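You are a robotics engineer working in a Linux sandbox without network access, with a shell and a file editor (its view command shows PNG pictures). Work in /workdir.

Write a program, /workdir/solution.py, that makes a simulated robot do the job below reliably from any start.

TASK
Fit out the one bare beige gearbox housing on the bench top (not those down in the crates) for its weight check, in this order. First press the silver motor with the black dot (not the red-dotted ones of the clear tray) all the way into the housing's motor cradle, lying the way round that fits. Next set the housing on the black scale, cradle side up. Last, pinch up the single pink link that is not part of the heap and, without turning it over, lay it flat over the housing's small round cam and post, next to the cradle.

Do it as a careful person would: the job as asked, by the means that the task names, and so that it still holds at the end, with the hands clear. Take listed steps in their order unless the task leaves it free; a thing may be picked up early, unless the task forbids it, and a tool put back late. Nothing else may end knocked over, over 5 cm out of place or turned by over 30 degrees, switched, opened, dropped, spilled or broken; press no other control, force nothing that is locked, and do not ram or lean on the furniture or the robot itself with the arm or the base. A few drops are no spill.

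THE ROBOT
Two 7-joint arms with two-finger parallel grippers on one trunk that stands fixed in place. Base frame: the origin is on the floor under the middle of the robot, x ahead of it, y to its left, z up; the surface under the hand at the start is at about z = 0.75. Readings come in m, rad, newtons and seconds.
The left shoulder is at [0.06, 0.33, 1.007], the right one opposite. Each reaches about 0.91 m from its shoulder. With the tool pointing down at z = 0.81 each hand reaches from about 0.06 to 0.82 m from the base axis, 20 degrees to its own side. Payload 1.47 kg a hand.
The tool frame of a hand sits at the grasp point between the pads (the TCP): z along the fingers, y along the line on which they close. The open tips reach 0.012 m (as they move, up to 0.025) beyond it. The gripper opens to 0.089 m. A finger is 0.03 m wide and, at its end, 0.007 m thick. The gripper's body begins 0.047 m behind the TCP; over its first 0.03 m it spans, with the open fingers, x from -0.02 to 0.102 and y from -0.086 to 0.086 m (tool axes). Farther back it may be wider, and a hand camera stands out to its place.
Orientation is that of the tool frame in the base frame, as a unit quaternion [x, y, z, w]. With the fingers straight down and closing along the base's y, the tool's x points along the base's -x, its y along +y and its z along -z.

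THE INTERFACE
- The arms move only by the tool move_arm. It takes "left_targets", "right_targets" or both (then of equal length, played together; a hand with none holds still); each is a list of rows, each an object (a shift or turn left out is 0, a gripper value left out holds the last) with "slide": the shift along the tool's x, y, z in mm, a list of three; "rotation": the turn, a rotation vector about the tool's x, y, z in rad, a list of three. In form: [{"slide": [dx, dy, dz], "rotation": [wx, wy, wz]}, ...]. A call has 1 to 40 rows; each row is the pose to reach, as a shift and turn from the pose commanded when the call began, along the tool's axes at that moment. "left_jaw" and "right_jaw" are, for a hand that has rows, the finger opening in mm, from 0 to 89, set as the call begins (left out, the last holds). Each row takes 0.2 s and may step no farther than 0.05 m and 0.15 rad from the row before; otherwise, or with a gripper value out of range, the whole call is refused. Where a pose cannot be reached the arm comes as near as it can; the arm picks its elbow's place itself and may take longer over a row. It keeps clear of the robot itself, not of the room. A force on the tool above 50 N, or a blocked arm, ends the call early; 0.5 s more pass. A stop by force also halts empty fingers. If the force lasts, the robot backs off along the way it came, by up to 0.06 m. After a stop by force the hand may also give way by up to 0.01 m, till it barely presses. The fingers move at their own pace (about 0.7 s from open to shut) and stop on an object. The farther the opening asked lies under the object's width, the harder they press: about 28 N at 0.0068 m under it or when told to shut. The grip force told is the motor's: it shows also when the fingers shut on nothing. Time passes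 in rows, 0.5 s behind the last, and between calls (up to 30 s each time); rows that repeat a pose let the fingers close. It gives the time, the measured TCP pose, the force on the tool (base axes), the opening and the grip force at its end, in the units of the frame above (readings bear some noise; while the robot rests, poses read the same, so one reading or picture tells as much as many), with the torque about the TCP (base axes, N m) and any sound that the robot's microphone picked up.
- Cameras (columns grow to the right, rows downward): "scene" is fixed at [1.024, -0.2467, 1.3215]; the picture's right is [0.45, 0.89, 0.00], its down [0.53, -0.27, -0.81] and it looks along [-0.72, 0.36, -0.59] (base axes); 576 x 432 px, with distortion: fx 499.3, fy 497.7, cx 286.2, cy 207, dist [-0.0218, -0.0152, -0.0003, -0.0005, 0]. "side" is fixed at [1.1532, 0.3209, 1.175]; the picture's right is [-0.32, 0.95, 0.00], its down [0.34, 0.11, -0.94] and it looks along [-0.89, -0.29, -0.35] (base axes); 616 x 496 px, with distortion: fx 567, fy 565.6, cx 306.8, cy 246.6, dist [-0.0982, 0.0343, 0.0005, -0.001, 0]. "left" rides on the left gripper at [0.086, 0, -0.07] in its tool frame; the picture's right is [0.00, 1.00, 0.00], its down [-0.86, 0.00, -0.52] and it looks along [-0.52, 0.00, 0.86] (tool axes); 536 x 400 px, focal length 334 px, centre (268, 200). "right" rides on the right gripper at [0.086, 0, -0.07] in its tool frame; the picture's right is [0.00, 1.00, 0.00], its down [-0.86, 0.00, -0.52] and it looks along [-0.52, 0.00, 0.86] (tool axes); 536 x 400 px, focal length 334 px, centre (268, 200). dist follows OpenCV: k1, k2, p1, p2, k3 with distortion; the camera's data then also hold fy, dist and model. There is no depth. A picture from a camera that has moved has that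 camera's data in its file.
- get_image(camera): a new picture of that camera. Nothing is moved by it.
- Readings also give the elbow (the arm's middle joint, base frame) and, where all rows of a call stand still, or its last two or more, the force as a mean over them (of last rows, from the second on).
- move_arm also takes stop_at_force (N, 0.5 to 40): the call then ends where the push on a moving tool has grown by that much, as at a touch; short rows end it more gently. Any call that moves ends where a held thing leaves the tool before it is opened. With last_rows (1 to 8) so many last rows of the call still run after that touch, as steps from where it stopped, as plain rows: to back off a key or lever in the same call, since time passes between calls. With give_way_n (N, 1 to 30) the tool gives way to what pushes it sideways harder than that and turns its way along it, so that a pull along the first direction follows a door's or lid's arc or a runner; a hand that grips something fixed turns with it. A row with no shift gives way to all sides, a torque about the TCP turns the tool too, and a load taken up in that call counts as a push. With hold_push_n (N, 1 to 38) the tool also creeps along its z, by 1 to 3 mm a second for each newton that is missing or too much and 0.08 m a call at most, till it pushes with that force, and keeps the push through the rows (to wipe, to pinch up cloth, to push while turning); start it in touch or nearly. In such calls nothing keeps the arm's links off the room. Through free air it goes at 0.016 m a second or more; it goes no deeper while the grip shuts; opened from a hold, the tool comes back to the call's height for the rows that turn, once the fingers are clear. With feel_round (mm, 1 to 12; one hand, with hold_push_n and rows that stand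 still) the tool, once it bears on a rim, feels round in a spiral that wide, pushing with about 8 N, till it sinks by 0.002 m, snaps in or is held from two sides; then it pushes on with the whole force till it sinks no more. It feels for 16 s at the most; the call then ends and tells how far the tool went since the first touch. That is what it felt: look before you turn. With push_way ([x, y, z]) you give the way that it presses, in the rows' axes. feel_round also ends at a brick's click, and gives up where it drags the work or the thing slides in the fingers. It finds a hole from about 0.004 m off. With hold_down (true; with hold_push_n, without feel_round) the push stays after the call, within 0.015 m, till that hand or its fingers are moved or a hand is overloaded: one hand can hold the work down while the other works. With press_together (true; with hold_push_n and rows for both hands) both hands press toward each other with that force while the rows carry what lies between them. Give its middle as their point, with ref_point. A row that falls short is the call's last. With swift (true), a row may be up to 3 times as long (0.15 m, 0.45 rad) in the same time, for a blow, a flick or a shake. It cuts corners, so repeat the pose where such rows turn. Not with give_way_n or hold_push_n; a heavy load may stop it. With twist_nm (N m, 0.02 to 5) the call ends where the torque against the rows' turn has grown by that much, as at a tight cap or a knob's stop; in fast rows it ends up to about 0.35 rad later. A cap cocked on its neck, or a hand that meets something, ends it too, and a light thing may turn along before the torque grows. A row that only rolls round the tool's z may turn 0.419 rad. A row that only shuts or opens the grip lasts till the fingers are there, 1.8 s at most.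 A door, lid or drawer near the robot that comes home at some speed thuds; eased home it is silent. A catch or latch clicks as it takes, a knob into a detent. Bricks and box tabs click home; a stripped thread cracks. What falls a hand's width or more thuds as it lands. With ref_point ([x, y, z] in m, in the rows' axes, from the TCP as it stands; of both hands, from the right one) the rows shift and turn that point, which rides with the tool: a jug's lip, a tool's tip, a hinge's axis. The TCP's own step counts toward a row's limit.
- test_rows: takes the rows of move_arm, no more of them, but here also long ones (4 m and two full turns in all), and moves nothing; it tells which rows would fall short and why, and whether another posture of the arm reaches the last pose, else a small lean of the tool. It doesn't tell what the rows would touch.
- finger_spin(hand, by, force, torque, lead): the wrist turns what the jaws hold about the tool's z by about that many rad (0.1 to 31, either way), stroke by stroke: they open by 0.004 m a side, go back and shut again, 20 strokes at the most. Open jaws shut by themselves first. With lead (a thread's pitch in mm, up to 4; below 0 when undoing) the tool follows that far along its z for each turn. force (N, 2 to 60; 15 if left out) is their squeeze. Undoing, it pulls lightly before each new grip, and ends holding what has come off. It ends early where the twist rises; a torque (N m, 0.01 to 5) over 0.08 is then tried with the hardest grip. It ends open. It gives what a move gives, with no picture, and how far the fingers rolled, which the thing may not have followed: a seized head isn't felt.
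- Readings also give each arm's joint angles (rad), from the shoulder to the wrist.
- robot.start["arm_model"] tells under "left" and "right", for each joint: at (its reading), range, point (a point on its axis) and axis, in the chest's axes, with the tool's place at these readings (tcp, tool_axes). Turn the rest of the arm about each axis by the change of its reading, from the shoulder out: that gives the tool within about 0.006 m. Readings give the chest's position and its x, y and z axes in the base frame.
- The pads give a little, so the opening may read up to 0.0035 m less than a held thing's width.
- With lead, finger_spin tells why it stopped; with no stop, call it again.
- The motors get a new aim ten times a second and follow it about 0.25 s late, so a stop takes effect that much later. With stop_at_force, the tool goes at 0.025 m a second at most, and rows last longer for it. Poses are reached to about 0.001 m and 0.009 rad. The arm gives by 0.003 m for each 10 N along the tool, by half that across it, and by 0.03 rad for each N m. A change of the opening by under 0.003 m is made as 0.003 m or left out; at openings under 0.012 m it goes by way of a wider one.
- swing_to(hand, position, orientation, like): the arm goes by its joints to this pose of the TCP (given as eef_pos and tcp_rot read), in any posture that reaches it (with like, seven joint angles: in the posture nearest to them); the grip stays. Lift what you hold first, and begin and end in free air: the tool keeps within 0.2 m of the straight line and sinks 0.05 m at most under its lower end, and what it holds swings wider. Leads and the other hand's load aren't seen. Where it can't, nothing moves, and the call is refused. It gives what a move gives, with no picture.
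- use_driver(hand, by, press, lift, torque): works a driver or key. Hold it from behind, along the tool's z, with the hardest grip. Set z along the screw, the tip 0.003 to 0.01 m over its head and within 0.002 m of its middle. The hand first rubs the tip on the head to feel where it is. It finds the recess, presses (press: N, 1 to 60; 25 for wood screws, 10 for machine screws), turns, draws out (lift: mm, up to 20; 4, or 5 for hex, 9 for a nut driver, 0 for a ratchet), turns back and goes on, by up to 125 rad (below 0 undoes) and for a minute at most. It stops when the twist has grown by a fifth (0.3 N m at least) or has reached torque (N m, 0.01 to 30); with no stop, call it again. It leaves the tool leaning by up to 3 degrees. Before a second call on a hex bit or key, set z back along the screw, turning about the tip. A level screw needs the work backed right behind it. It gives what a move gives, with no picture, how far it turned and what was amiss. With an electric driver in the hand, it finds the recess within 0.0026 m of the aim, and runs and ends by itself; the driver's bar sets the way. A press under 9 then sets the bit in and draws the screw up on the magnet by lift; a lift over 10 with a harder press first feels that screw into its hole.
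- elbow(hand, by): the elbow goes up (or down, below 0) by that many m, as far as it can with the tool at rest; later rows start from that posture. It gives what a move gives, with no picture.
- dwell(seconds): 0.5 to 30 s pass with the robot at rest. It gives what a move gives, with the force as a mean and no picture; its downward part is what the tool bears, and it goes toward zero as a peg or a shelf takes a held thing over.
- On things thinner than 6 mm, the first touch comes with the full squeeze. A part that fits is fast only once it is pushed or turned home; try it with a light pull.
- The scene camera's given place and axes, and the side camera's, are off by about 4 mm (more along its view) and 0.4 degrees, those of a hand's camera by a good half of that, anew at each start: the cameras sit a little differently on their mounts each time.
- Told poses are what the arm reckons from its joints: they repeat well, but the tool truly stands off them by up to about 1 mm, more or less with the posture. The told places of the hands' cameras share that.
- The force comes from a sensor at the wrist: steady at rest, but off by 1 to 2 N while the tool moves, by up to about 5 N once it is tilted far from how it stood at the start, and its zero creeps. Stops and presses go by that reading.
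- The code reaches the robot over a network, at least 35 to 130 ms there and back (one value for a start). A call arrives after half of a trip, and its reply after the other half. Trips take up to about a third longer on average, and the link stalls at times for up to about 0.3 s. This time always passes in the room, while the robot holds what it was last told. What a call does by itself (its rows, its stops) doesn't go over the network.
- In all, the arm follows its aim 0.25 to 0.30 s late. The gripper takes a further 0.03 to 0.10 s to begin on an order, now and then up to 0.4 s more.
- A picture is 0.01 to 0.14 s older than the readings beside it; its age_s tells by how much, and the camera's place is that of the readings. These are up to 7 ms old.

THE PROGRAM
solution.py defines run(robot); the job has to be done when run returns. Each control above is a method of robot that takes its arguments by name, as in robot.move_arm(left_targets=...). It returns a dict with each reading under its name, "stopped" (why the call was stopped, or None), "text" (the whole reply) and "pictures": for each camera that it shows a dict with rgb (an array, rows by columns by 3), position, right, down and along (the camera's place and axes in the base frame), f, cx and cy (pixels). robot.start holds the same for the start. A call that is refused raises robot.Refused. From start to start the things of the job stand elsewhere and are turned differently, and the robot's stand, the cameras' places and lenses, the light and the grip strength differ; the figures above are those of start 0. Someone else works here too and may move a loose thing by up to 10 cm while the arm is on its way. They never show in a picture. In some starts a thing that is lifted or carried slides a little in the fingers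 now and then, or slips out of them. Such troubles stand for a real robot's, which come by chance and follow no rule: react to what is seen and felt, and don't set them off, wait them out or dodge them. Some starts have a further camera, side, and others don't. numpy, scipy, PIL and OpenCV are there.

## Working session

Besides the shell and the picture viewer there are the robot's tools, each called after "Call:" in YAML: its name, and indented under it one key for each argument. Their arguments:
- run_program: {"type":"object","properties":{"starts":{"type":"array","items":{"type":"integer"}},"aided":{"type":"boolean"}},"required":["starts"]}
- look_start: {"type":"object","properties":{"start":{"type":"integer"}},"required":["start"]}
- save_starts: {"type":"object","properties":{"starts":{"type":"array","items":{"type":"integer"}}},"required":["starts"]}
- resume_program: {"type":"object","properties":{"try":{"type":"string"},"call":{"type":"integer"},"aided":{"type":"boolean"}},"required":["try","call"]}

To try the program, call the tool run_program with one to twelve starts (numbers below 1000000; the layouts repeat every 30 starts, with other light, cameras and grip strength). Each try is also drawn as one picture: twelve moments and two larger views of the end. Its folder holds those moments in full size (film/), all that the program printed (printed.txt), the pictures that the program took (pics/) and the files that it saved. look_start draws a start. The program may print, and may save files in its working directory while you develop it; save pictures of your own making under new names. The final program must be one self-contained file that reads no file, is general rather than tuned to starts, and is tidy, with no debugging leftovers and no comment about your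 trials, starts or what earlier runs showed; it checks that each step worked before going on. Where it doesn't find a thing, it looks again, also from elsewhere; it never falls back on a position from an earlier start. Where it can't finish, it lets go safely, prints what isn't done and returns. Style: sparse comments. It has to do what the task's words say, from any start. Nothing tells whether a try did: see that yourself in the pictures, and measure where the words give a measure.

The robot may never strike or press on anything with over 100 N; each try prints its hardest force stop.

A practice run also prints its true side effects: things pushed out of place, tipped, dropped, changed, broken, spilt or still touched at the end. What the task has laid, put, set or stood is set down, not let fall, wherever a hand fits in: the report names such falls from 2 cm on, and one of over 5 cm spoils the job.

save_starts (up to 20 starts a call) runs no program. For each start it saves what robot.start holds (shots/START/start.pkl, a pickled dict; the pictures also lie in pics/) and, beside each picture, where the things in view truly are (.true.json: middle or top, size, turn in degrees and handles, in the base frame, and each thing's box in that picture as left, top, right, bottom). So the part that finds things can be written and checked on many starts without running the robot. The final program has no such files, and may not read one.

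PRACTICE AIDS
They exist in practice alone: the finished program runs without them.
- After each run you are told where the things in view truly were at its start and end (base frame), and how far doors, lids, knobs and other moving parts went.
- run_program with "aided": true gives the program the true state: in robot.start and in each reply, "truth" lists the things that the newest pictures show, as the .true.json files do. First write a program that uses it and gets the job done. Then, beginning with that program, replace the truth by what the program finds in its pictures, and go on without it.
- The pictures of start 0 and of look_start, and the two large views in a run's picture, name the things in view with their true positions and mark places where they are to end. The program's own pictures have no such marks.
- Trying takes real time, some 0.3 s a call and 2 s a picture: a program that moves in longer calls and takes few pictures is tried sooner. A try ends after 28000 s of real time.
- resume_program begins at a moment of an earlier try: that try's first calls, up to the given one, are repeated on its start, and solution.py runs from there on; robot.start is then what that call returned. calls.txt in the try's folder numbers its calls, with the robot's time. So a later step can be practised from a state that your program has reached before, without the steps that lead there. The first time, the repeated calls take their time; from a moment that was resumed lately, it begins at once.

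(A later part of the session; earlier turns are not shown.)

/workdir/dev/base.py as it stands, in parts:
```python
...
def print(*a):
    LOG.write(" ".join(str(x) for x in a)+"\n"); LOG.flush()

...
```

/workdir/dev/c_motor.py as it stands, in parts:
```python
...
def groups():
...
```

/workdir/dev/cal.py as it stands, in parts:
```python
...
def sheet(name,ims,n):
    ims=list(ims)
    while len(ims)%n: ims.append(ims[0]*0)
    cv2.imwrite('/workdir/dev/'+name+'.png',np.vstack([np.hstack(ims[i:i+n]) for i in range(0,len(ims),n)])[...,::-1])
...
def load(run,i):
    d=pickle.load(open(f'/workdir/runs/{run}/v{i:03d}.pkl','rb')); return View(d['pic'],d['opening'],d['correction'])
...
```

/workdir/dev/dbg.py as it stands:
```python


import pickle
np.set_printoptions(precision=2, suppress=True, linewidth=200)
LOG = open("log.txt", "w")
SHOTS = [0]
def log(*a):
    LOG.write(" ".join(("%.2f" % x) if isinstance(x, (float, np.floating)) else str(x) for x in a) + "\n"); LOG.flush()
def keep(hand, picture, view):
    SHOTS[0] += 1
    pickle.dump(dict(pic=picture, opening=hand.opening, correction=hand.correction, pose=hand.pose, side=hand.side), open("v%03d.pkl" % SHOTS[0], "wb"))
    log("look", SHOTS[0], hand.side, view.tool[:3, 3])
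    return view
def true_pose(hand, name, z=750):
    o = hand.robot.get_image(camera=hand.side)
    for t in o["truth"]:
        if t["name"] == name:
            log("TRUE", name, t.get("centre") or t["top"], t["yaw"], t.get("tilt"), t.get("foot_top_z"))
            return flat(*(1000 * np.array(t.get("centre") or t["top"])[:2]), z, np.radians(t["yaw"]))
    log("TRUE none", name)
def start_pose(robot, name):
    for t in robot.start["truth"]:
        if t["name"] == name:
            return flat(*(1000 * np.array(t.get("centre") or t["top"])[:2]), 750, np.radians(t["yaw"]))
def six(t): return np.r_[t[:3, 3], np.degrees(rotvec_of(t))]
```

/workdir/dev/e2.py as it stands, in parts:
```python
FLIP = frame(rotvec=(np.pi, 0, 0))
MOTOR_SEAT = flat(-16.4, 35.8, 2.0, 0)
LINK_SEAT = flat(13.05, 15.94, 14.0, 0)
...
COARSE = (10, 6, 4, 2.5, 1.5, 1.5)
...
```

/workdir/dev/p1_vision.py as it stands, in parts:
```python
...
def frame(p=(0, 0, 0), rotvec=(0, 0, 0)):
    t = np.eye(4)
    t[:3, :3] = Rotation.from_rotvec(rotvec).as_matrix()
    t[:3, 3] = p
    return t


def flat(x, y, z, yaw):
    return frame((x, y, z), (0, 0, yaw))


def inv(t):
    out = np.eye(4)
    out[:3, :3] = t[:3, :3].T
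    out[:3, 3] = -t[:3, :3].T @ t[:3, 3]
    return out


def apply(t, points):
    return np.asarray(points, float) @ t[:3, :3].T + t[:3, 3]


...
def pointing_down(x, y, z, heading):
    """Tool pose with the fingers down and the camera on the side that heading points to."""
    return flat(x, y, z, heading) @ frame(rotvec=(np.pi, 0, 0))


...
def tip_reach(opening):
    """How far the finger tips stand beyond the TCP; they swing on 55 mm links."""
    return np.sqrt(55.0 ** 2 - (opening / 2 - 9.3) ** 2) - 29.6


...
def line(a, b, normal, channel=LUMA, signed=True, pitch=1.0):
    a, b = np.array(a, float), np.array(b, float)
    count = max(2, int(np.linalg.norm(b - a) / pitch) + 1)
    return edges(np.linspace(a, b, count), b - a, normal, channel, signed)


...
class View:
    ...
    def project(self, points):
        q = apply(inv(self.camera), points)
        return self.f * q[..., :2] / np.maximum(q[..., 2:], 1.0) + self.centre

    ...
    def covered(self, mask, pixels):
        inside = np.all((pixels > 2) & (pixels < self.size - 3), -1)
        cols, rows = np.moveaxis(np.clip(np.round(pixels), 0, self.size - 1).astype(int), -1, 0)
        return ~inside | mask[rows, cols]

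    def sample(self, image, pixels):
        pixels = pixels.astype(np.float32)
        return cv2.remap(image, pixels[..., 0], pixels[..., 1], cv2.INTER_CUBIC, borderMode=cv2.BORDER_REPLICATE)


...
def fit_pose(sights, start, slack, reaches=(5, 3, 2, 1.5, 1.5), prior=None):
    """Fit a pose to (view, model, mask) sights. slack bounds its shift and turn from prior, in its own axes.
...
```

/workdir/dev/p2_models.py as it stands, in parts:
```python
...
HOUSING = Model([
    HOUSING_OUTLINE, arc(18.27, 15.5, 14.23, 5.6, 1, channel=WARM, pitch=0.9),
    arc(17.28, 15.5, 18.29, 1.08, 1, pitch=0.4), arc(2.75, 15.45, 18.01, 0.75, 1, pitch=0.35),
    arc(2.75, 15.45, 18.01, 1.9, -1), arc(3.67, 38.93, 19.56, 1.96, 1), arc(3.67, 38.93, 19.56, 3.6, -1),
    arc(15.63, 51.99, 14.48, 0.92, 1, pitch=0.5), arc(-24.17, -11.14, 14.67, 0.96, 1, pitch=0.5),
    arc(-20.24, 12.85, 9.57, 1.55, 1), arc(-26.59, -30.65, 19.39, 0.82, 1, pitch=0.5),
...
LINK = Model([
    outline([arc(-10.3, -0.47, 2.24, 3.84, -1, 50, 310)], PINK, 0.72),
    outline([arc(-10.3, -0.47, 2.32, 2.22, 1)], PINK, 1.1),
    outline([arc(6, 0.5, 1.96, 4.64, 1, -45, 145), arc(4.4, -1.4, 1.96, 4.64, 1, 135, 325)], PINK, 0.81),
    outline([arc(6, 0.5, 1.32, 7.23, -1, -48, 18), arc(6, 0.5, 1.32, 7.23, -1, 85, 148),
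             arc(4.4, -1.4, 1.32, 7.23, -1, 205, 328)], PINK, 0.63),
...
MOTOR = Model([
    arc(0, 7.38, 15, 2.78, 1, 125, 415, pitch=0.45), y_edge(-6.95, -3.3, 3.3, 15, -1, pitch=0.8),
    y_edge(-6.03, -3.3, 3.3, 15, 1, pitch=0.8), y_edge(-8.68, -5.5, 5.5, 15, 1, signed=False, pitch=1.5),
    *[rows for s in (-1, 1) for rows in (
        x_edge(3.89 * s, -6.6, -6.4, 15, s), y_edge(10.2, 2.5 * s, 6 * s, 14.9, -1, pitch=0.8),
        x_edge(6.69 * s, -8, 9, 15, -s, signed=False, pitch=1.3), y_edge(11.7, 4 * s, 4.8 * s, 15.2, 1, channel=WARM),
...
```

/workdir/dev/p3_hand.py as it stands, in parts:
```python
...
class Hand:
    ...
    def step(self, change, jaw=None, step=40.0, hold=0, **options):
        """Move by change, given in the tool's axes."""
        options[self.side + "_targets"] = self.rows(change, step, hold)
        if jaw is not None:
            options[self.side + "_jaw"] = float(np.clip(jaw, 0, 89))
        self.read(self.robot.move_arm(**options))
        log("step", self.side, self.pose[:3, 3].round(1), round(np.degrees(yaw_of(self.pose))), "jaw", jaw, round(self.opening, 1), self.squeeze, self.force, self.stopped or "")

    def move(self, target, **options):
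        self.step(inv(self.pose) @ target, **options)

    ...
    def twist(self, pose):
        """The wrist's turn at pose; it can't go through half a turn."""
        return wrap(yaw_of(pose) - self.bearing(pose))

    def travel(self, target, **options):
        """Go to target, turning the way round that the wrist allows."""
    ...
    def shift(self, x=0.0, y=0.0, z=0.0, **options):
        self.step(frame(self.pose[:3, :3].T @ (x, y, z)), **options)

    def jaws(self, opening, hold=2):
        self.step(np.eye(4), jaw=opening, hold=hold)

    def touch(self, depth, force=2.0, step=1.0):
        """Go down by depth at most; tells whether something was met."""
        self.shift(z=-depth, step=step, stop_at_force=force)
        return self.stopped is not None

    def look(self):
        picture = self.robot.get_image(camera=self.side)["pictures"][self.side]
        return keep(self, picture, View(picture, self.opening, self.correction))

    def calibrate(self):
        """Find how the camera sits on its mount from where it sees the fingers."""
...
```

```bash
cd /workdir/runs/012_start0; grep -E "RES|calib|TRUE" log.txt | cut -c1-200 | sed 's/  */ /g'
```

```text
calibrated [1.06 0.26 1.32] [-2.75 0.38 3. ] 0.79
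TRUE black-dotted motor [0.443, 0.08, 0.757] 90.00 0 [0.75, 0.765]
RES motor [443.02 78.72 749.85 0. -0. 90.15] 0.89
RES grip 36.40 27.40 [ 0.2 -0.2 0. ]
RES held [ -0.03 -0. -30.6 -0.3 -1.26 -179.97] 0.88
TRUE bare housing [0.428, 0.337, 0.761] 81.00 0 [0.75, 0.772]
TRUE bare housing [0.428, 0.337, 0.761] 81.00 0 [0.75, 0.772]
RES align [ -0.17 0.66 -23.33] -0.18 0.88 0.92 [ 0.04 -0.04 -30.6 0.39 -1.34 -179.52]
RES align [0.72 0.18 0.37] -0.51 0.90 0.95 [ 0.04 -0.02 -30.6 0.74 -1.23 -179.32]
RES align [-1.09 -0.24 0.11] -0.47 0.88 0.94 [ 0.07 -0.03 -30.6 0.84 -1.23 -179.26]
RES align [0.53 0.08 0.32] 0.38 0.89 0.95 [ 0.06 -0.01 -30.6 0.83 -1.16 -179.34]
RES align [-0.28 -0.14 0.3 ] 0.26 0.85 0.93 [ 0.07 -0.01 -30.61 0.9 -1.18 -179.33]
RES align [-0.19 0. 0.32] 0.27 0.90 0.93 [ 0.07 -0.02 -30.61 0.92 -1.19 -179.28]
RES lowered stopped in row 5 (left hand): the force on the tool changed by as much as was asked; the commanded pose now lies on the row's line, as far along as the tool got [ 0.4 -0.3 -0.2] [-16.38 3
RES released [-17.38 35.48 10.28 -5.11 24.38 2.33] 0.38
TRUE black-dotted motor [0.391, 0.328, 0.767] 86.00 18 [0.754, 0.779]
RES press [ 0.2 -0.2 0.2] stopped in row 2 (left hand): the force on the tool changed by as much as was asked; the commanded pose now lies on the row's line, as far along as the tool got [-18.86 38.
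RES press [ 0. -0.2 2.2] None [-18.86 38.39 26.26] 0.91
RES press [-0.4 -0.5 5.9] None [-18.81 37.27 26. ] 0.92
RES press [0.2 0.5 7.8] None [-18.73 36.58 25.74] 0.90
RES press [ 0.4 -0.3 9.7] None [-18.75 36.15 25.68] 0.89
RES press [ 1.5 -0.9 11.9] None [-18.78 33.91 25.05] 0.91
RES press [ 2.4 -0.7 13.6] None [-18.71 32.53 24.54] 0.83
RES press [ 2.4 -2.3 16.1] None [-18.67 32.16 24.25] 0.86
RES press [ 1.7 -2.4 18.5] None [-18.63 31.98 24.12] 0.84
RES press [-1.7 -1. 23. ] None [-18.57 33.17 24.25] 0.90
RES press [-3.8 -1.1 27.6] None [-18.52 33.13 24.12] 0.91
RES press [-5. -1.2 30.7] None [-18.46 33.1 24.04] 0.89
RES pressed [-12.47 35.19 8.08 -9.71 -22.63 6.56] 0.91 0.97
TRUE black-dotted motor [0.391, 0.328, 0.766] 90.00 27 [0.751, 0.78]
TRUE bare housing [0.429, 0.337, 0.761] 81.00 0 [0.75, 0.772]
RES grip 52.00 27.90 [ 0.3 -0.1 0.3]
RES carried 52.00 [ 0.2 -0.2 -0.4]
TRUE bare housing [0.577, -0.068, 0.779] -90.00 0 [0.768, 0.79]
calibrated [-0.11 -0.21 -0.08] [-2.85 1.7 -1.51] 0.76
TRUE crank link [0.36, 0.056, 0.752] -154.00 0 [0.75, 0.753]
TRUE crank link [0.36, 0.056, 0.752] -154.00 0 [0.75, 0.753]
RES grip 29.10 22.50 [-0.8 -0.3 1.1]
TRUE bare housing [0.577, -0.068, 0.779] -90.00 0 [0.768, 0.79]
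RES align [103.29 -64.32 -20.31] 30.11 0.74 0.00 [ 1.19 0.94 -24.94 -0.36 0.31 -109.22]
RES align [-0.5 -1.32 0.92] -3.07 0.92 0.02 [ 2.98 1.44 -24.96 -0.35 0.32 -106.74]
RES align [-1.04 -2.08 -0.16] -2.81 0.91 0.03 [ 4.7 2.59 -24.97 -0.33 0.33 -104.06]
RES align [ 1.34 -0.12 -0.35] -3.92 0.96 0.03 [ 4.92 3.24 -24.97 -0.32 0.35 -100.06]
RES align [-0.34 -1.58 -0.02] -1.28 0.89 0.04 [ 5.5 5. -24.97 -0.32 0.35 -98.6 ]
RES align [-0.71 -1.46 -0.1 ] -2.90 0.90 0.03 [ 6.58 5.85 -24.98 -0.31 0.36 -96.05]
RES align [-1.01 -1.74 -0.07] -2.28 0.90 0.04 [ 7.79 7.17 -24.99 -0.29 0.36 -93.61]
RES align [-1.55 -0.18 0.16] -1.64 0.86 0.02 [ 9.22 7.52 -25. -0.29 0.37 -92.02]
RES align [-0.51 0.3 0.3 ] -3.65 0.87 0.04 [ 11.05 7.24 -25.01 -0.28 0.39 -88.61]
RES align [-0.47 0.54 -0.09] -2.66 0.89 0.03 [ 12.03 6.87 -25.02 -0.27 0.39 -85.64]
RES align [ 0.76 -1.91 -0.13] -6.33 0.89 0.05 [ 12.34 9.08 -25.02 -0.24 0.41 -79.49]
RES align [0.39 0.93 0.06] -3.69 0.92 0.06 [ 12.85 8.3 -25.02 -0.24 0.4 -76.08]
RES touched stopped in row 5 (right hand): the force on the tool changed by as much as was asked; the commanded pose now lies on the row's line, as far along as the tool got [-0.6 -0.1 0.2] [ 0.29 0
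RES align [-2.36 0.45 -0.26] 6.45 0.91 0.03 [ 13.84 7.91 -25.03 -0.27 0.39 -82.29]
RES align [0.76 0.7 0.49] -5.65 0.92 0.05 [ 14.45 7.91 -25.03 -0.25 0.4 -76.62]
RES align [ 0.27 0.82 -0.37] -5.16 0.93 0.05 [ 15.05 6.85 -25.04 -0.23 0.41 -71.22]
RES align [-1.88 0.45 -0.03] 4.34 0.92 0.03 [ 15.84 7.58 -25.05 -0.25 0.4 -75.51]
RES align [ 1.65 -1.49 -0.28] -1.84 0.93 0.06 [ 14.97 8.04 -25.04 -0.24 0.4 -73.8 ]
RES align [-0.33 0.68 0.72] -0.40 0.92 0.04 [ 14.84 7.26 -25.04 -0.23 0.4 -73.59]
RES align [ 1.67 -1.76 0.32] -0.27 0.90 0.06 [ 13.72 8.12 -25.03 -0.24 0.4 -73.85]
RES align [ 0.46 1.33 -0.53] -3.75 0.91 0.06 [ 14.1 7.72 -25.03 -0.23 0.39 -69.8 ]
RES align [-0.94 0.64 0.68] 1.60 0.90 0.05 [ 14.46 6.98 -25.04 -0.24 0.4 -71.62]
RES align [ 0.74 -1.54 -0.5 ] 1.38 0.95 0.06 [ 13.49 7.76 -25.03 -0.24 0.39 -72.69]
RES align [-0.14 1.31 0.59] -3.37 0.90 0.04 [ 13.6 6.99 -25.03 -0.24 0.39 -69.56]
RES align [-1.12 1.03 0.02] 1.53 0.92 0.06 [ 14.79 7.01 -25.04 -0.25 0.39 -70.7 ]
RES touched stopped in row 4 (right hand): the force on the tool changed by as much as was asked; the commanded pose now lies on the row's line, as far along as the tool got [-0.5 0. 0.1] [ 0.25 -0
RES align [ 2.84 -0.78 -0.38] -3.91 0.94 0.05 [ 13.01 6.95 -25.02 -0.23 0.39 -67.09]
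RES align [ 0.91 -1.19 -0.47] 0.63 0.97 0.05 [ 12.3 7.12 -25.02 -0.23 0.39 -67.48]
RES align [-1.14 1.03 0.08] 1.55 0.95 0.05 [ 12.9 7.01 -25.02 -0.24 0.39 -69.05]
RES align [ 0.88 -1.56 0.21] 3.99 0.93 0.04 [ 10.78 7.12 -25.01 -0.25 0.36 -72.89]
RES align [-3.71 0.51 -0.02] 10.88 0.92 0.04 [ 12.74 7.52 -25.02 -0.31 0.3 -84.22]
RES align [0.15 0.28 0. ] -3.68 0.90 0.04 [ 13.3 7.64 -25.03 -0.3 0.32 -80.37]
RES align [ 0.33 0.61 -0.23] -1.19 0.91 0.04 [ 13.36 7.6 -25.03 -0.29 0.32 -79.25]
RES align [0.66 0.44 0.68] -3.10 0.93 0.04 [ 13.22 6.53 -25.02 -0.28 0.33 -76.37]
RES align [-4.15 0.19 -0.25] 12.12 0.91 0.05 [ 15.37 7.3 -25.04 -0.34 0.26 -88.14]
RES align [ 0.67 -1.43 -0.43] 0.34 0.87 0.05 [ 15. 7.78 -25.04 -0.34 0.27 -88.84]
RES align [ 1.02 -0.91 0.22] -5.53 0.90 0.05 [ 13.99 9.65 -25.03 -0.31 0.31 -82.9 ]
RES align [0.9 0.42 0.35] -3.86 0.90 0.05 [ 14.32 9.03 -25.03 -0.3 0.33 -79.14]
RES touched stopped in row 7 (right hand): the force on the tool changed by as much as was asked; the commanded pose now lies on the row's line, as far along as the tool got [ 0. 0.1 -0.1] [-0.29 -1
RES final [-2.03 -3.82 1.8 1.71 2.84 2.41] 0.33 0.05
TRUE crank link [0.402, 0.022, 0.751] -37.00 177 [0.749, 0.754]
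TRUE cam and post [0.595, -0.075, 0.783] -90.00 None None
```

```bash
cd /workdir/runs/012_start0; grep -n -A8 "RES lowered" log.txt | cut -c1-330 | sed 's/  */ /g'; grep -n -B8 -A12 "RES grip 29" log.txt | cut -c1-250| sed 's/  */ /g'; cd ../../dev; cat > v1.py <<'EOF'
from cal import *
import sys
run=sys.argv[1]; k=float(sys.argv[2]); n=int(sys.argv[3])
ims=[]
for i in map(int,sys.argv[4:]):
    v=load(run,i); c=v.project(apply(v.tool,(0,0,30)))
    h=(300/k,225/k)
    M=np.array([[1/k,0,c[0]-h[0]],[0,1/k,c[1]-h[1]]])
    im=cv2.warpAffine((255*(v.rgb.clip(0,255)/255)**.65).astype(np.uint8),M,(600,450),flags=cv2.INTER_CUBIC|cv2.WARP_INVERSE_MAP)
    cv2.putText(im,str(i),(5,20),0,.7,(255,255,0),2); ims.append(im)
sheet('a',ims,n)
EOF
python v1.py 012_start0 3 3 5 10 11 12 13 25
```

```text
44:RES lowered stopped in row 5 (left hand): the force on the tool changed by as much as was asked; the commanded pose now lies on the row's line, as far along as the tool got [ 0.4 -0.3 -0.2] [-16.38 35.64 12.1 -2.18 0.64 -0.26]
45-step left [388.7 327. 792.5] -100 jaw 44 43.60 0.00 [ 0.1 -0.1 -0.1] 
46-look 12 left [388.93 326.29 791.48]
47-RES released [-17.38 35.48 10.28 -5.11 24.38 2.33] 0.38
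48-TRUE black-dotted motor [0.391, 0.328, 0.767] 86.00 18 [0.754, 0.779]
49-step left [388.6 327.1 807.7] -100 jaw None 43.60 0.10 [ 0.1 -0.1 -0.2] 
50-step left [388.6 327.1 807.7] -100 jaw 8 7.20 0.10 [ 0.1 -0.1 -0.3] 
51-step left [388.3 324.6 801.8] -99 jaw None 7.20 0.10 [0.5 0.4 0.9] 
52-step left [387.8 324.8 801.5] -99 jaw None 7.20 0.10 [ 0.2 -0.2 0.2] stopped in row 2 (left hand): the force on the tool changed by as much as was asked; the commanded pose now lies on the row's line, as far along as the tool got
117-TRUE crank link [0.36, 0.056, 0.752] -154.00 0 [0.75, 0.753]
118-step right [358.4 55.8 805.1] -45 jaw 36 35.20 0.10 [-0.3 -0.2 -0.1] 
119-TRUE crank link [0.36, 0.056, 0.752] -154.00 0 [0.75, 0.753]
120-step right [356.7 56.1 780.9] -45 jaw None 35.20 0.10 [-0.4 -0.1 -0.4] 
121-look 29 right [356.79 55.91 781.08]
122-step right [358.3 55.9 777.8] -45 jaw None 35.20 0.00 [-0.3 -0.2 -0.2] 
123-step right [358.6 56.2 774.9] -45 jaw None 35.20 0.00 [-0.2 -0.3 0.3] stopped in row 5 (right hand): the force on the tool changed by as much as was asked; the commanded pose now lies on the row's line, as far along as the tool got
124-step right [358.5 56.2 775.4] -45 jaw 20 29.10 22.50 [-0.8 -0.3 1.1] 
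125:RES grip 29.10 22.50 [-0.8 -0.3 1.1]
126-step right [358.3 56. 784.8] -45 jaw None 29.10 22.10 [-0.3 -0.1 -0.3] 
127-look 30 right [358.69 55.75 785.1 ]
128-step right [359. 55.6 834.8] -45 jaw None 29.10 22.10 [-0.5 0. -0.3] 
129-step right [483.2 -16.9 833. ] -11 jaw None 20.40 0.00 [ 0. -0.4 -0.2] stopped in row 5 (right hand): the held thing left the tool; the commanded pose is now the measured one
130-TRUE bare housing [0.577, -0.068, 0.779] -90.00 0 [0.768, 0.79]
131-look 31 right [483.34 -17.15 832.97]
132-RES align [103.29 -64.32 -20.31] 30.11 0.74 0.00 [ 1.19 0.94 -24.94 -0.36 0.31 -109.22]
133-step right [592. -83.1 812.2] 19 jaw None 20.40 0.00 [-0.6 -0.1 -0.1] 
134-look 32 right [592.31 -83.04 812.36]
135-RES align [-0.5 -1.32 0.92] -3.07 0.92 0.02 [ 2.98 1.44 -24.96 -0.35 0.32 -106.74]
136-step right [591.2 -83.9 813.4] 16 jaw None 20.40 0.10 [-0.3 -0.1 -0.1] 
137-look 33 right [591.3 -83.83 813.83]
```

View /workdir/dev/a.png

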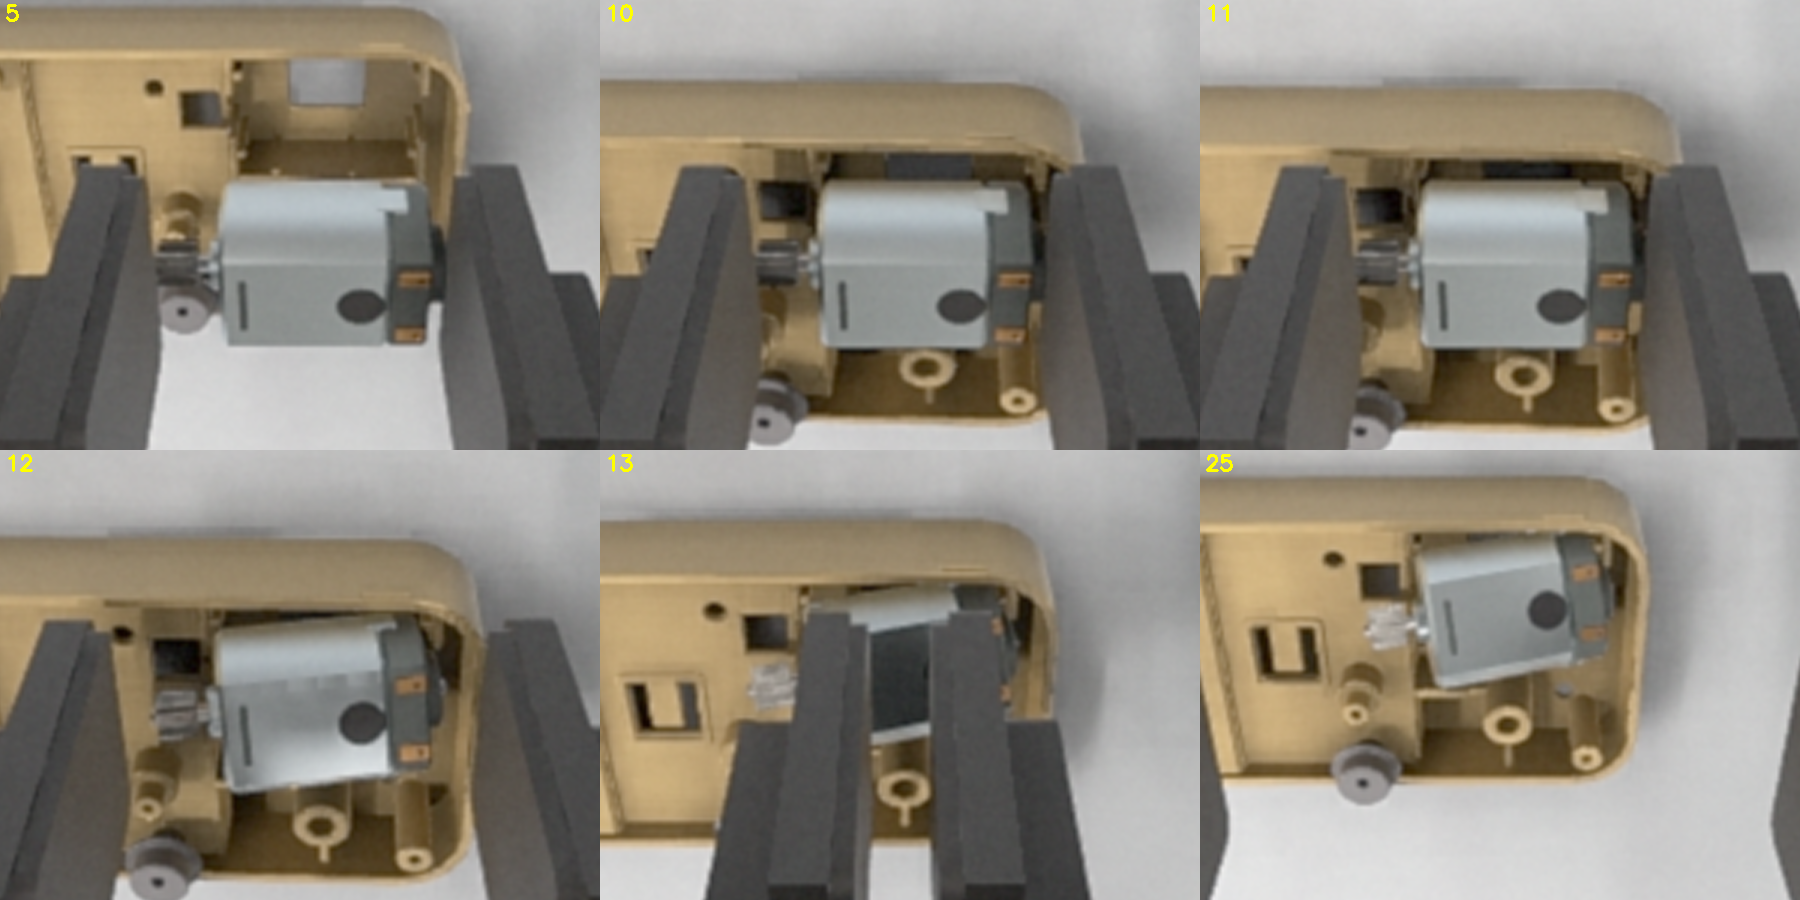

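```bash
cd /workdir/dev; cat > v2.py <<'EOF'
from cal import *
from c_house import B,mk
import c_motor
def ortho(v,T,z,xr,yr,k):
    X,Y=np.meshgrid(np.arange(xr[0],xr[1],1/k),np.arange(yr[1],yr[0],-1/k))
    uv=v.project(apply(T,np.stack([X,Y,0*X+z],-1))); return v.sample(v.rgb,uv),~v.covered(v.fingers,uv)
def avg(items,z,xr,yr,k):
    A=[ortho(v,T,z,xr,yr,k) for v,T in items]
    s=sum(a/np.mean(a)*m[...,None] for a,m in A)/np.maximum(sum(m for a,m in A),1)[...,None]
    s=s+1.5*(s-cv2.GaussianBlur(s,(0,0),k*0.4))
    im=(s*115).clip(0,255).astype(np.uint8).copy()
    for x in range(int(np.ceil(xr[0])),int(xr[1])):
        u=int(round((x-xr[0])*k)); cv2.line(im,(u,0),(u,14 if x%5==0 else 6),(0,255,255))
        if x%5==0: cv2.putText(im,str(x),(u-10,28),0,.45,(0,255,255))
    for y in range(int(np.ceil(yr[0])),int(yr[1])):
        u=int(round((yr[1]-y)*k)); cv2.line(im,(0,u),(14 if y%5==0 else 6,u),(0,255,255))
        if y%5==0: cv2.putText(im,str(y),(16,u+4),0,.45,(0,255,255))
        if y%2==0:
            for x in range(int(np.ceil(xr[0])),int(xr[1])):
                if x%2==0: im[u-1:u+1,int(round((x-xr[0])*k))-1:int(round((x-xr[0])*k))+1]=(0,255,255)
    return im
it=[]
for v,T in map(mk,B):
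    if v.camera[2,2]<-0.9:
        T=fit_pose([(v,HOUSING,v.fingers)],T@frame((0,0,-.75)),[1,1,1,1e-4,1e-4,.01])[0]; it.append((v,T))
print(len(it))
a=avg(it,11.5,(-31,-1),(18,60),22)
G=c_motor.groups(); mi=[]
for r,vs,T in G:
    for v in vs:
        F,q=fit_pose([(v,MOTOR,v.fingers)],T,[3,3,1,1e-4,1e-4,.1])
        if q>.8 and abs((apply(inv(F),v.camera[:3,3]))[1])<25: mi.append((v,F))
print(len(mi))
sheet('a',[a,avg(mi,7.5,(-15,15),(-21,21),22),avg(mi,15,(-15,15),(-21,21),22)],3)
EOF
python v2.py
```

```text
26
27
```

View /workdir/dev/a.png

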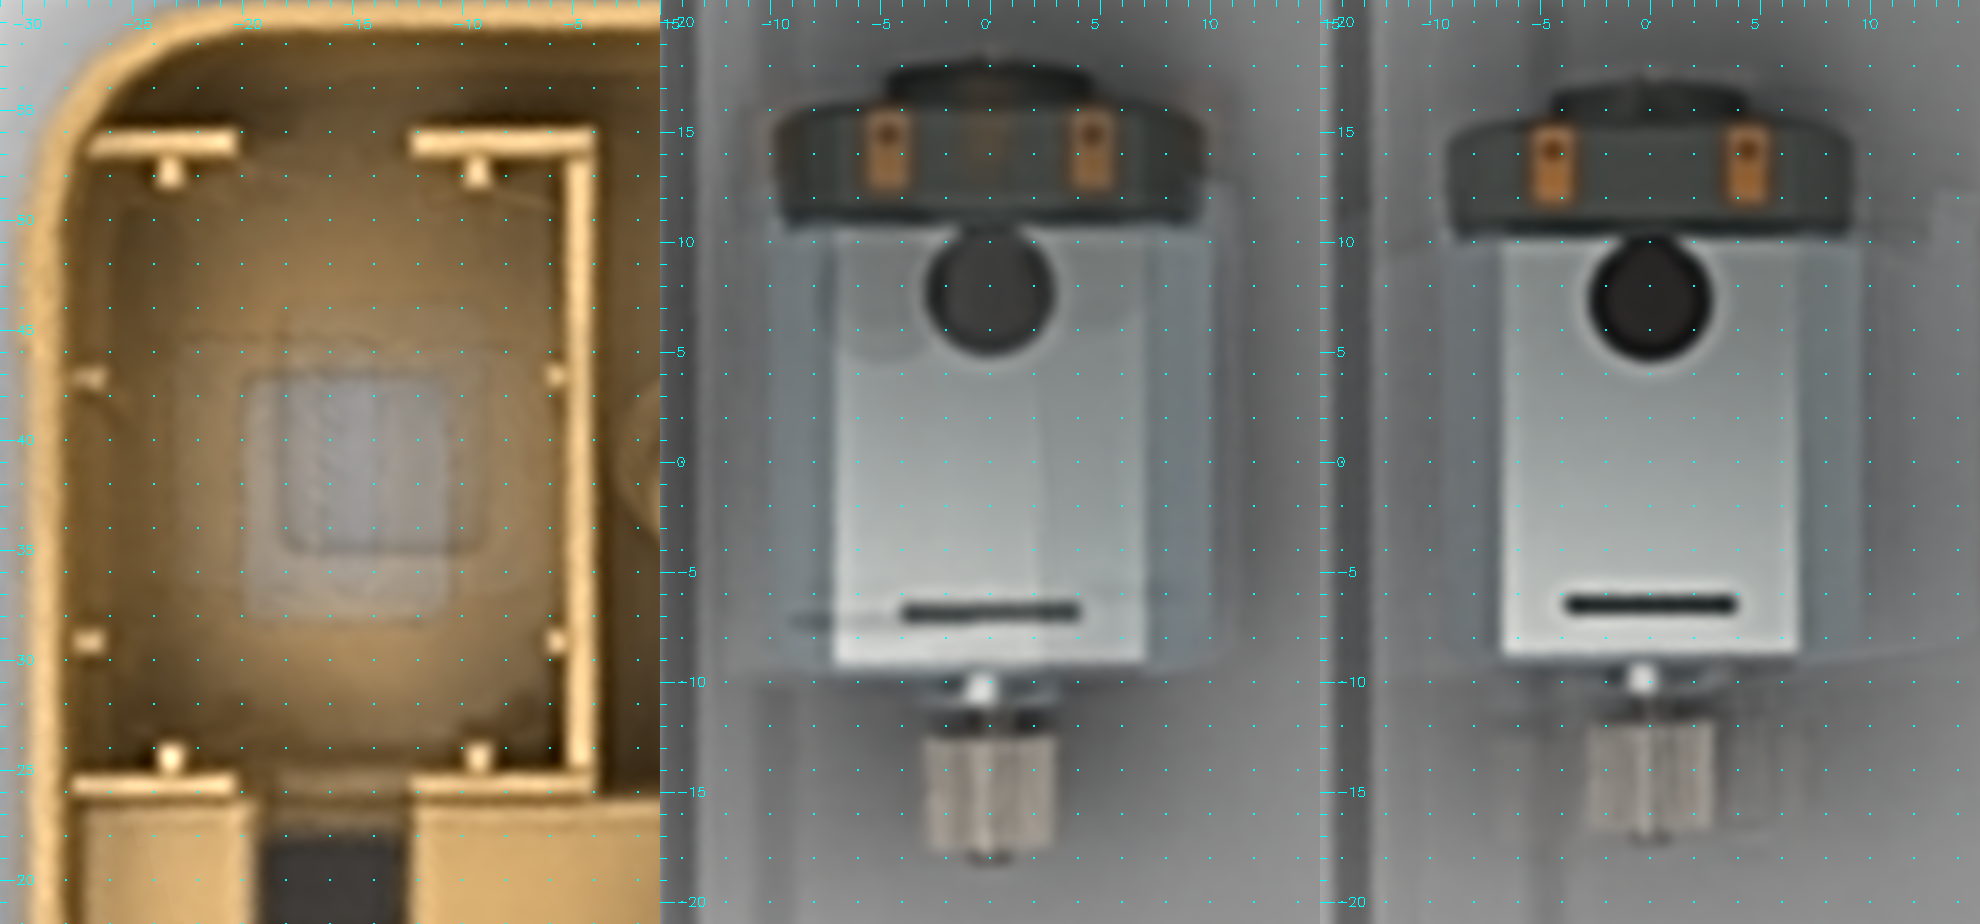

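```bash
cd /workdir/dev; python v1.py 012_start0 5 3 29 30 31; grep -n "" ../runs/012_start0/calls.txt | sed -n '84,100p'; cat ../runs/012_start0/printed.txt | head
```

```text
84:84 80.2 s move_arm
85:85 80.3 s get_image
86:86 82.3 s move_arm
87:87 82.3 s get_image
88:88 84.8 s move_arm
89:89 84.8 s get_image
90:90 85.6 s move_arm
91:91 85.7 s get_image
92:92 86.5 s move_arm
93:93 86.5 s get_image
94:94 87.3 s move_arm
95:95 89.0 s move_arm
96:96 90.6 s move_arm
97:97 92.0 s move_arm
98:98 92.0 s get_image
99:99 93.1 s move_arm
100:100 94.7 s move_arm
```

View /workdir/dev/a.png

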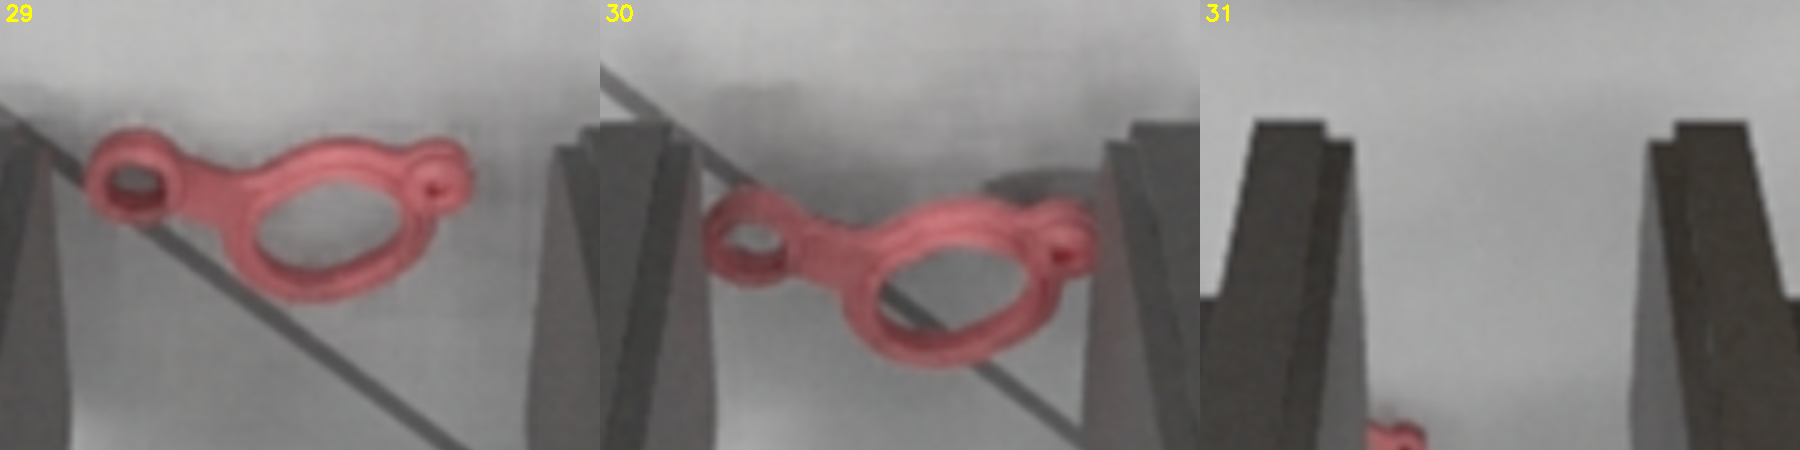

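```bash
cd /workdir/dev; sed -n '1,/^def run/p' e2.py | sed '$d' | sed 's/flat(-16.4, 35.8, 2.0, 0)/flat(-16.27, 35.9, 2.0, 0)/' > e_common.py; cat > e3.py <<'EOF'
def best(A, *poses):
    return min((np.eye(4), flat(0, 0, 0, np.pi)), key=lambda f: max(abs(A.twist(p @ f)) for p in poses))
def run(robot):
    L, R = Hand(robot, "left"), Hand(robot, "right")
    K = start_pose(robot, "crank link")
    L.travel(pointing_down(330, 400, 950, 0))
    A = R; A.travel(pointing_down(350, -250, 900, 0)); A.calibrate()
    for trial in range(8):
        grip = flat(1.79, -0.75, tip_reach(35), 0.329 + np.pi / 2) @ FLIP
        grip = grip @ best(A, K @ grip)
        for rep in range(2):
            A.travel(frame((0, 0, 30)) @ K @ grip, jaw=36); K = true_pose(A, "crank link")
        A.move(frame((0, 0, 7)) @ K @ grip); v = A.look()
        K, q = fit_pose([(v, LINK, v.fingers)], K, [5, 5, .3, .001, .001, .2], COARSE)
        A.step(inv(v.tool) @ frame((0, 0, 3)) @ K @ grip); A.touch(8)
        if trial % 2: A.shift(z=-1.5)
        A.jaws(20, hold=3); log("RES grip", trial, A.pose[2, 3], A.opening, A.squeeze, A.force)
        held = inv(grip); held[2, 3] = tip_reach(29.2) - 0.2
        A.shift(z=8, step=3); v = A.look()
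        K, q = fit_pose([(v, LINK, v.fingers)], v.tool @ held, [3, 3, .03, .1, .1, .2], COARSE); held = inv(v.tool) @ K; log("RES  up", A.opening, six(FLIP @ held), q)
        for d in (-1, 1):
            A.shift(x=d * 60, y=d * 130)
            if A.stopped: log("RES  LOST", A.stopped, A.pose[:3, 3]); break
        v = A.look()
        K, q = fit_pose([(v, LINK, v.fingers)], v.tool @ held, [3, 3, .03, .1, .1, .2], COARSE); log("RES  back", A.opening, six(FLIP @ inv(v.tool) @ K), q)
        if A.opening > 25: A.touch(12); A.jaws(36)
        A.shift(z=60); K = true_pose(A, "crank link")
EOF
cat p1_vision.py p2_models.py dbg.py p3_hand.py e_common.py e3.py > ../solution.py
```

```text
(no output)
```

Call:
run_program:
  starts: [0,2]
  aided: true

```text
start 0: the program ran to its end; ended at 149 s after 152 calls; force stops 0; side effects: none; picture: runs/013_start0/film.png
truly, at the start (base frame, m): bare housing middle [0.428, 0.337, 0.761], turned 81.0 degrees; parts scale pan top [0.577, -0.07, 0.768], turned 90.0 degrees; crank link middle [0.36, 0.056, 0.752], turned -154.0 degrees; cam and post top [0.415, 0.354, 0.765], turned 81.0 degrees; black-dotted motor middle [0.443, 0.08, 0.757], turned 90.0 degrees; parts scale middle [0.595, -0.07, 0.759], turned 90.0 degrees; reject dish middle [0.54, 0.135, 0.762], turned 90.0 degrees; parts scale tare button middle [0.681, -0.015, 0.769], slid to -0.0 (shut 0.0, open 0.002); marker pen middle [0.61, 0.13, 0.759], turned 102.0 degrees; rubber stamp middle [0.65, -0.22, 0.789], turned -180.0 degrees; toy motor middle [0.727, 0.106, 0.772], turned 91.0 degrees; piece counter middle [0.75, 0.015, 0.759], turned 90.0 degrees; toy motor middle [0.726, 0.131, 0.772], turned 92.0 degrees; count key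 middle [0.768, 0.006, 0.768], slid to -0.0 (shut 0.0, open 0.002); zero key middle [0.768, 0.03, 0.768], slid to -0.0 (shut 0.0, open 0.002); toy motor middle [0.725, 0.156, 0.772], turned 91.0 degrees
truly, at the end (base frame, m): bare housing middle [0.428, 0.337, 0.761], turned 81.0 degrees; parts scale pan top [0.577, -0.07, 0.768], turned 90.0 degrees; crank link middle [0.313, -0.071, 0.752], turned -145.0 degrees; cam and post top [0.415, 0.354, 0.765], turned 81.0 degrees; black-dotted motor middle [0.443, 0.08, 0.757], turned 90.0 degrees; reject dish middle [0.54, 0.135, 0.762], turned 90.0 degrees; parts scale middle [0.595, -0.07, 0.759], turned 90.0 degrees; marker pen middle [0.61, 0.13, 0.759], turned 102.0 degrees; parts scale tare button middle [0.681, -0.015, 0.769], slid to -0.0 (shut 0.0, open 0.002); rubber stamp middle [0.65, -0.22, 0.789], turned -180.0 degrees; ink pad middle [0.575, -0.325, 0.758], turned 90.0 degrees; toy motor middle [0.727, 0.106, 0.772], turned 91.0 degrees; toy motor middle [0.726, 0.131, 0.772], turned 92.0 degrees; motor cover middle [0.682, 0.55, 0.756], turned 165.0 degrees; piece counter middle [0.75, 0.015, 0.759], turned 90.0 degrees; toy motor middle [0.725, 0.156, 0.772], turned 91.0 degrees
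truly, parts that move: parts scale tare button slides from 0 (shut) to 2 (open) mm: -0 at the start, -0 to -0 on the way, -0 at the end; count key slides from 0 (shut) to 2 (open) mm: -0 at the start, -0 to -0 on the way, -0 at the end; zero key slides from 0 (shut) to 2 (open) mm: -0 at the start, -0 to -0 on the way, -0 at the end; contact arm turns from -4 (shut) to 100 (open) degrees: 100 at the start, 100 to 100 on the way, 100 at the end

start 2: the program ran to its end; ended at 147 s after 155 calls; force stops 0; side effects: none; picture: runs/013_start2/film.png
truly, at the start (base frame, m): bare housing middle [0.33, 0.18, 0.761], turned 32.0 degrees; parts scale pan top [0.577, -0.12, 0.768], turned 90.0 degrees; crank link middle [0.397, -0.067, 0.752], turned -157.0 degrees; cam and post top [0.334, 0.201, 0.765], turned 32.0 degrees; reject dish middle [0.54, 0.085, 0.762], turned 90.0 degrees; marker pen middle [0.61, 0.08, 0.759], turned 102.0 degrees; black-dotted motor middle [0.443, 0.03, 0.757], turned 90.0 degrees; parts scale middle [0.595, -0.12, 0.759], turned 90.0 degrees; toy motor middle [0.725, 0.132, 0.772], turned 92.0 degrees; toy motor middle [0.725, 0.106, 0.772], turned 91.0 degrees; toy motor middle [0.726, 0.082, 0.772], turned 93.0 degrees; toy motor middle [0.767, 0.158, 0.772], turned 91.0 degrees; rubber stamp middle [0.65, -0.27, 0.789], turned -180.0 degrees; toy motor middle [0.727, 0.057, 0.772], turned 92.0 degrees; toy motor middle [0.768, 0.133, 0.772], turned 92.0 degrees; toy motor middle [0.768, 0.108, 0.772], turned 91.0 degrees
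truly, at the end (base frame, m): bare housing middle [0.33, 0.18, 0.761], turned 32.0 degrees; parts scale pan top [0.577, -0.12, 0.768], turned 90.0 degrees; crank link middle [0.392, -0.005, 0.752], turned -178.0 degrees; cam and post top [0.334, 0.201, 0.765], turned 32.0 degrees; black-dotted motor middle [0.443, 0.03, 0.757], turned 90.0 degrees; reject dish middle [0.54, 0.085, 0.762], turned 90.0 degrees; parts scale middle [0.595, -0.12, 0.759], turned 90.0 degrees; marker pen middle [0.61, 0.08, 0.759], turned 102.0 degrees; parts scale tare button middle [0.681, -0.065, 0.769], slid to -0.0 (shut 0.0, open 0.002); toy motor middle [0.727, 0.057, 0.772], turned 92.0 degrees; toy motor middle [0.726, 0.082, 0.772], turned 93.0 degrees; toy motor middle [0.725, 0.106, 0.772], turned 91.0 degrees; toy motor middle [0.725, 0.132, 0.772], turned 92.0 degrees; piece counter middle [0.75, -0.035, 0.759], turned 90.0 degrees; rubber stamp middle [0.65, -0.27, 0.789], turned -180.0 degrees; zero key middle [0.768, -0.02, 0.768], slid to -0.0 (shut 0.0, open 0.002)
truly, parts that move: parts scale tare button slides from 0 (shut) to 2 (open) mm: -0 at the start, -0 to -0 on the way, -0 at the end; contact arm turns from -4 (shut) to 100 (open) degrees: 100 at the start, 100 to 100 on the way, 100 at the end; count key slides from 0 (shut) to 2 (open) mm: -0 at the start, -0 to -0 on the way, -0 at the end; zero key slides from 0 (shut) to 2 (open) mm: -0 at the start, -0 to -0 on the way, -0 at the end
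```

```bash
cd /workdir/runs/; grep -hE "RES|calib" 013_start{0,2}/log.txt | cut -c1-200 | sed 's/  */ /g'
```

```text
calibrated [-0. -0.24 -0.06] [-3.19 0.68 -1.55] 0.76
RES grip 0 778.40 20.80 1.20 [ 0.3 -0.2 2.3]
RES up 19.60 [ -1.38 -4.15 -25.44 22.94 -0.05 46.22] 0.29
RES back 19.60 [ -0.4 -7.78 -26.99 18.21 -4.42 46.4 ] 0.51
RES grip 1 775.00 29.10 23.50 [-1.3 -0.6 3.9]
RES up 29.10 [ 0.01 0.93 -24.94 -0.14 1.23 -108.54] 0.72
RES back 29.10 [ -1.17 1. -24.93 -0.37 0.98 -110.92] 0.79
RES grip 2 774.80 29.10 22.20 [-0.2 0.3 1.7]
RES up 29.10 [ 1.11 0.97 -24.94 -0.78 2.06 -109.58] 0.81
RES LOST stopped in row 4 (right hand): the held thing left the tool; the commanded pose is now the measured one [340.2 -16.6 782.1]
RES back 18.40 [ 5.5 5.63 -24.98 4.84 1.76 -116.49] 0.58
RES grip 3 775.00 29.10 24.30 [-1.2 -1.1 5.8]
RES up 29.10 [ 0.99 1.07 -24.94 -1.5 0.94 -108.98] 0.73
RES back 29.10 [ 0.86 1. -24.94 -0.13 1.36 -109.47] 0.72
RES grip 4 774.70 29.10 22.10 [-0.8 -0.4 1.4]
RES up 29.10 [ 1.19 0.98 -24.94 -0.68 1.41 -108.97] 0.71
RES back 29.10 [ 0.65 1.01 -24.93 -1.18 -0. -109.07] 0.79
RES grip 5 775.00 29.10 22.90 [-1.9 -1.5 5.4]
RES up 29.10 [ 0.92 0.98 -24.94 -1.04 0.32 -109.36] 0.75
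RES back 29.10 [ 0.88 0.96 -24.94 -1.11 0.39 -109.59] 0.74
RES grip 6 775.10 29.10 27.90 [-0.4 0. 0. ]
RES up 29.10 [ 1.31 0.99 -24.94 -1.09 0.74 -108.38] 0.76
RES back 29.10 [ 1.29 0.99 -24.94 -1.06 0.41 -108.54] 0.73
RES grip 7 774.80 29.10 25.10 [-1.6 -1.9 6.1]
RES up 29.10 [ -0.73 -0.88 -24.94 2.1 -0.24 69.84] 0.92
RES LOST stopped in row 4 (right hand): the held thing left the tool; the commanded pose is now the measured one [332.3 -26.4 782.2]
RES back 19.60 [ -0.73 -0.88 -24.94 2.1 -0.24 69.84] 0.00
calibrated [-1.52 -0.88 3.27] [-2.35 0.02 -3.08] 0.73
RES grip 0 777.80 19.50 0.10 [-0.3 -0.1 1.5]
RES up 19.50 [ 1.32 -2.03 -24.95 4.16 -0.03 -99.25] 0.21
RES back 19.50 [ 2.2 -4.05 -24.99 9.37 0.39 -84.64] 0.24
RES grip 1 774.90 29.10 24.30 [0. 0.2 4.7]
RES up 29.10 [ -1.25 -1. -24.94 2.04 0.89 70.95] 0.82
RES back 29.10 [ -1.28 -1.09 -24.94 0.03 1.76 72.4 ] 0.80
RES grip 2 774.90 29.10 22.80 [0.3 0.2 1.6]
RES up 29.10 [ -1.43 -1.04 -24.94 1.43 -0.73 70.52] 0.80
RES back 29.10 [ -1.42 -1.08 -24.95 2.01 1.17 70.72] 0.75
RES grip 3 774.90 29.10 22.40 [-0.7 0.7 4.1]
RES up 29.10 [ -1.29 -1.03 -24.94 0.54 1.68 71.47] 0.76
RES back 29.10 [ -0.15 -1.2 -24.97 1.59 0.27 66.8 ] 0.80
RES grip 4 775.10 29.10 23.10 [-0.3 0.5 1.4]
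RES up 29.10 [ -0.98 -0.99 -24.94 1.51 0.71 70.78] 0.70
RES back 29.10 [ -0.94 -0.95 -24.94 1.65 1.75 71.26] 0.82
RES grip 5 775.10 29.10 24.60 [-1.5 -0.5 4.4]
RES up 29.10 [ -1.19 -0.92 -24.94 0.38 0.9 72.3 ] 0.76
RES back 29.10 [ -1.15 -0.92 -24.94 1.01 1.77 72.39] 0.77
RES grip 6 774.70 29.10 22.80 [-0.4 0.5 1.5]
RES up 29.10 [ -0.5 -0.96 -24.94 0.79 0.66 71.51] 0.78
RES back 29.10 [ -0.33 -0.93 -24.95 0.83 1.67 72.15] 0.77
RES grip 7 775.10 29.10 22.70 [-0.5 -0.6 5.7]
RES up 29.10 [ -0.4 -0.95 -24.94 0.56 0.98 71.87] 0.81
RES back 29.10 [ 0.93 -1.22 -24.97 4.61 2.38 65.08] 0.77
```

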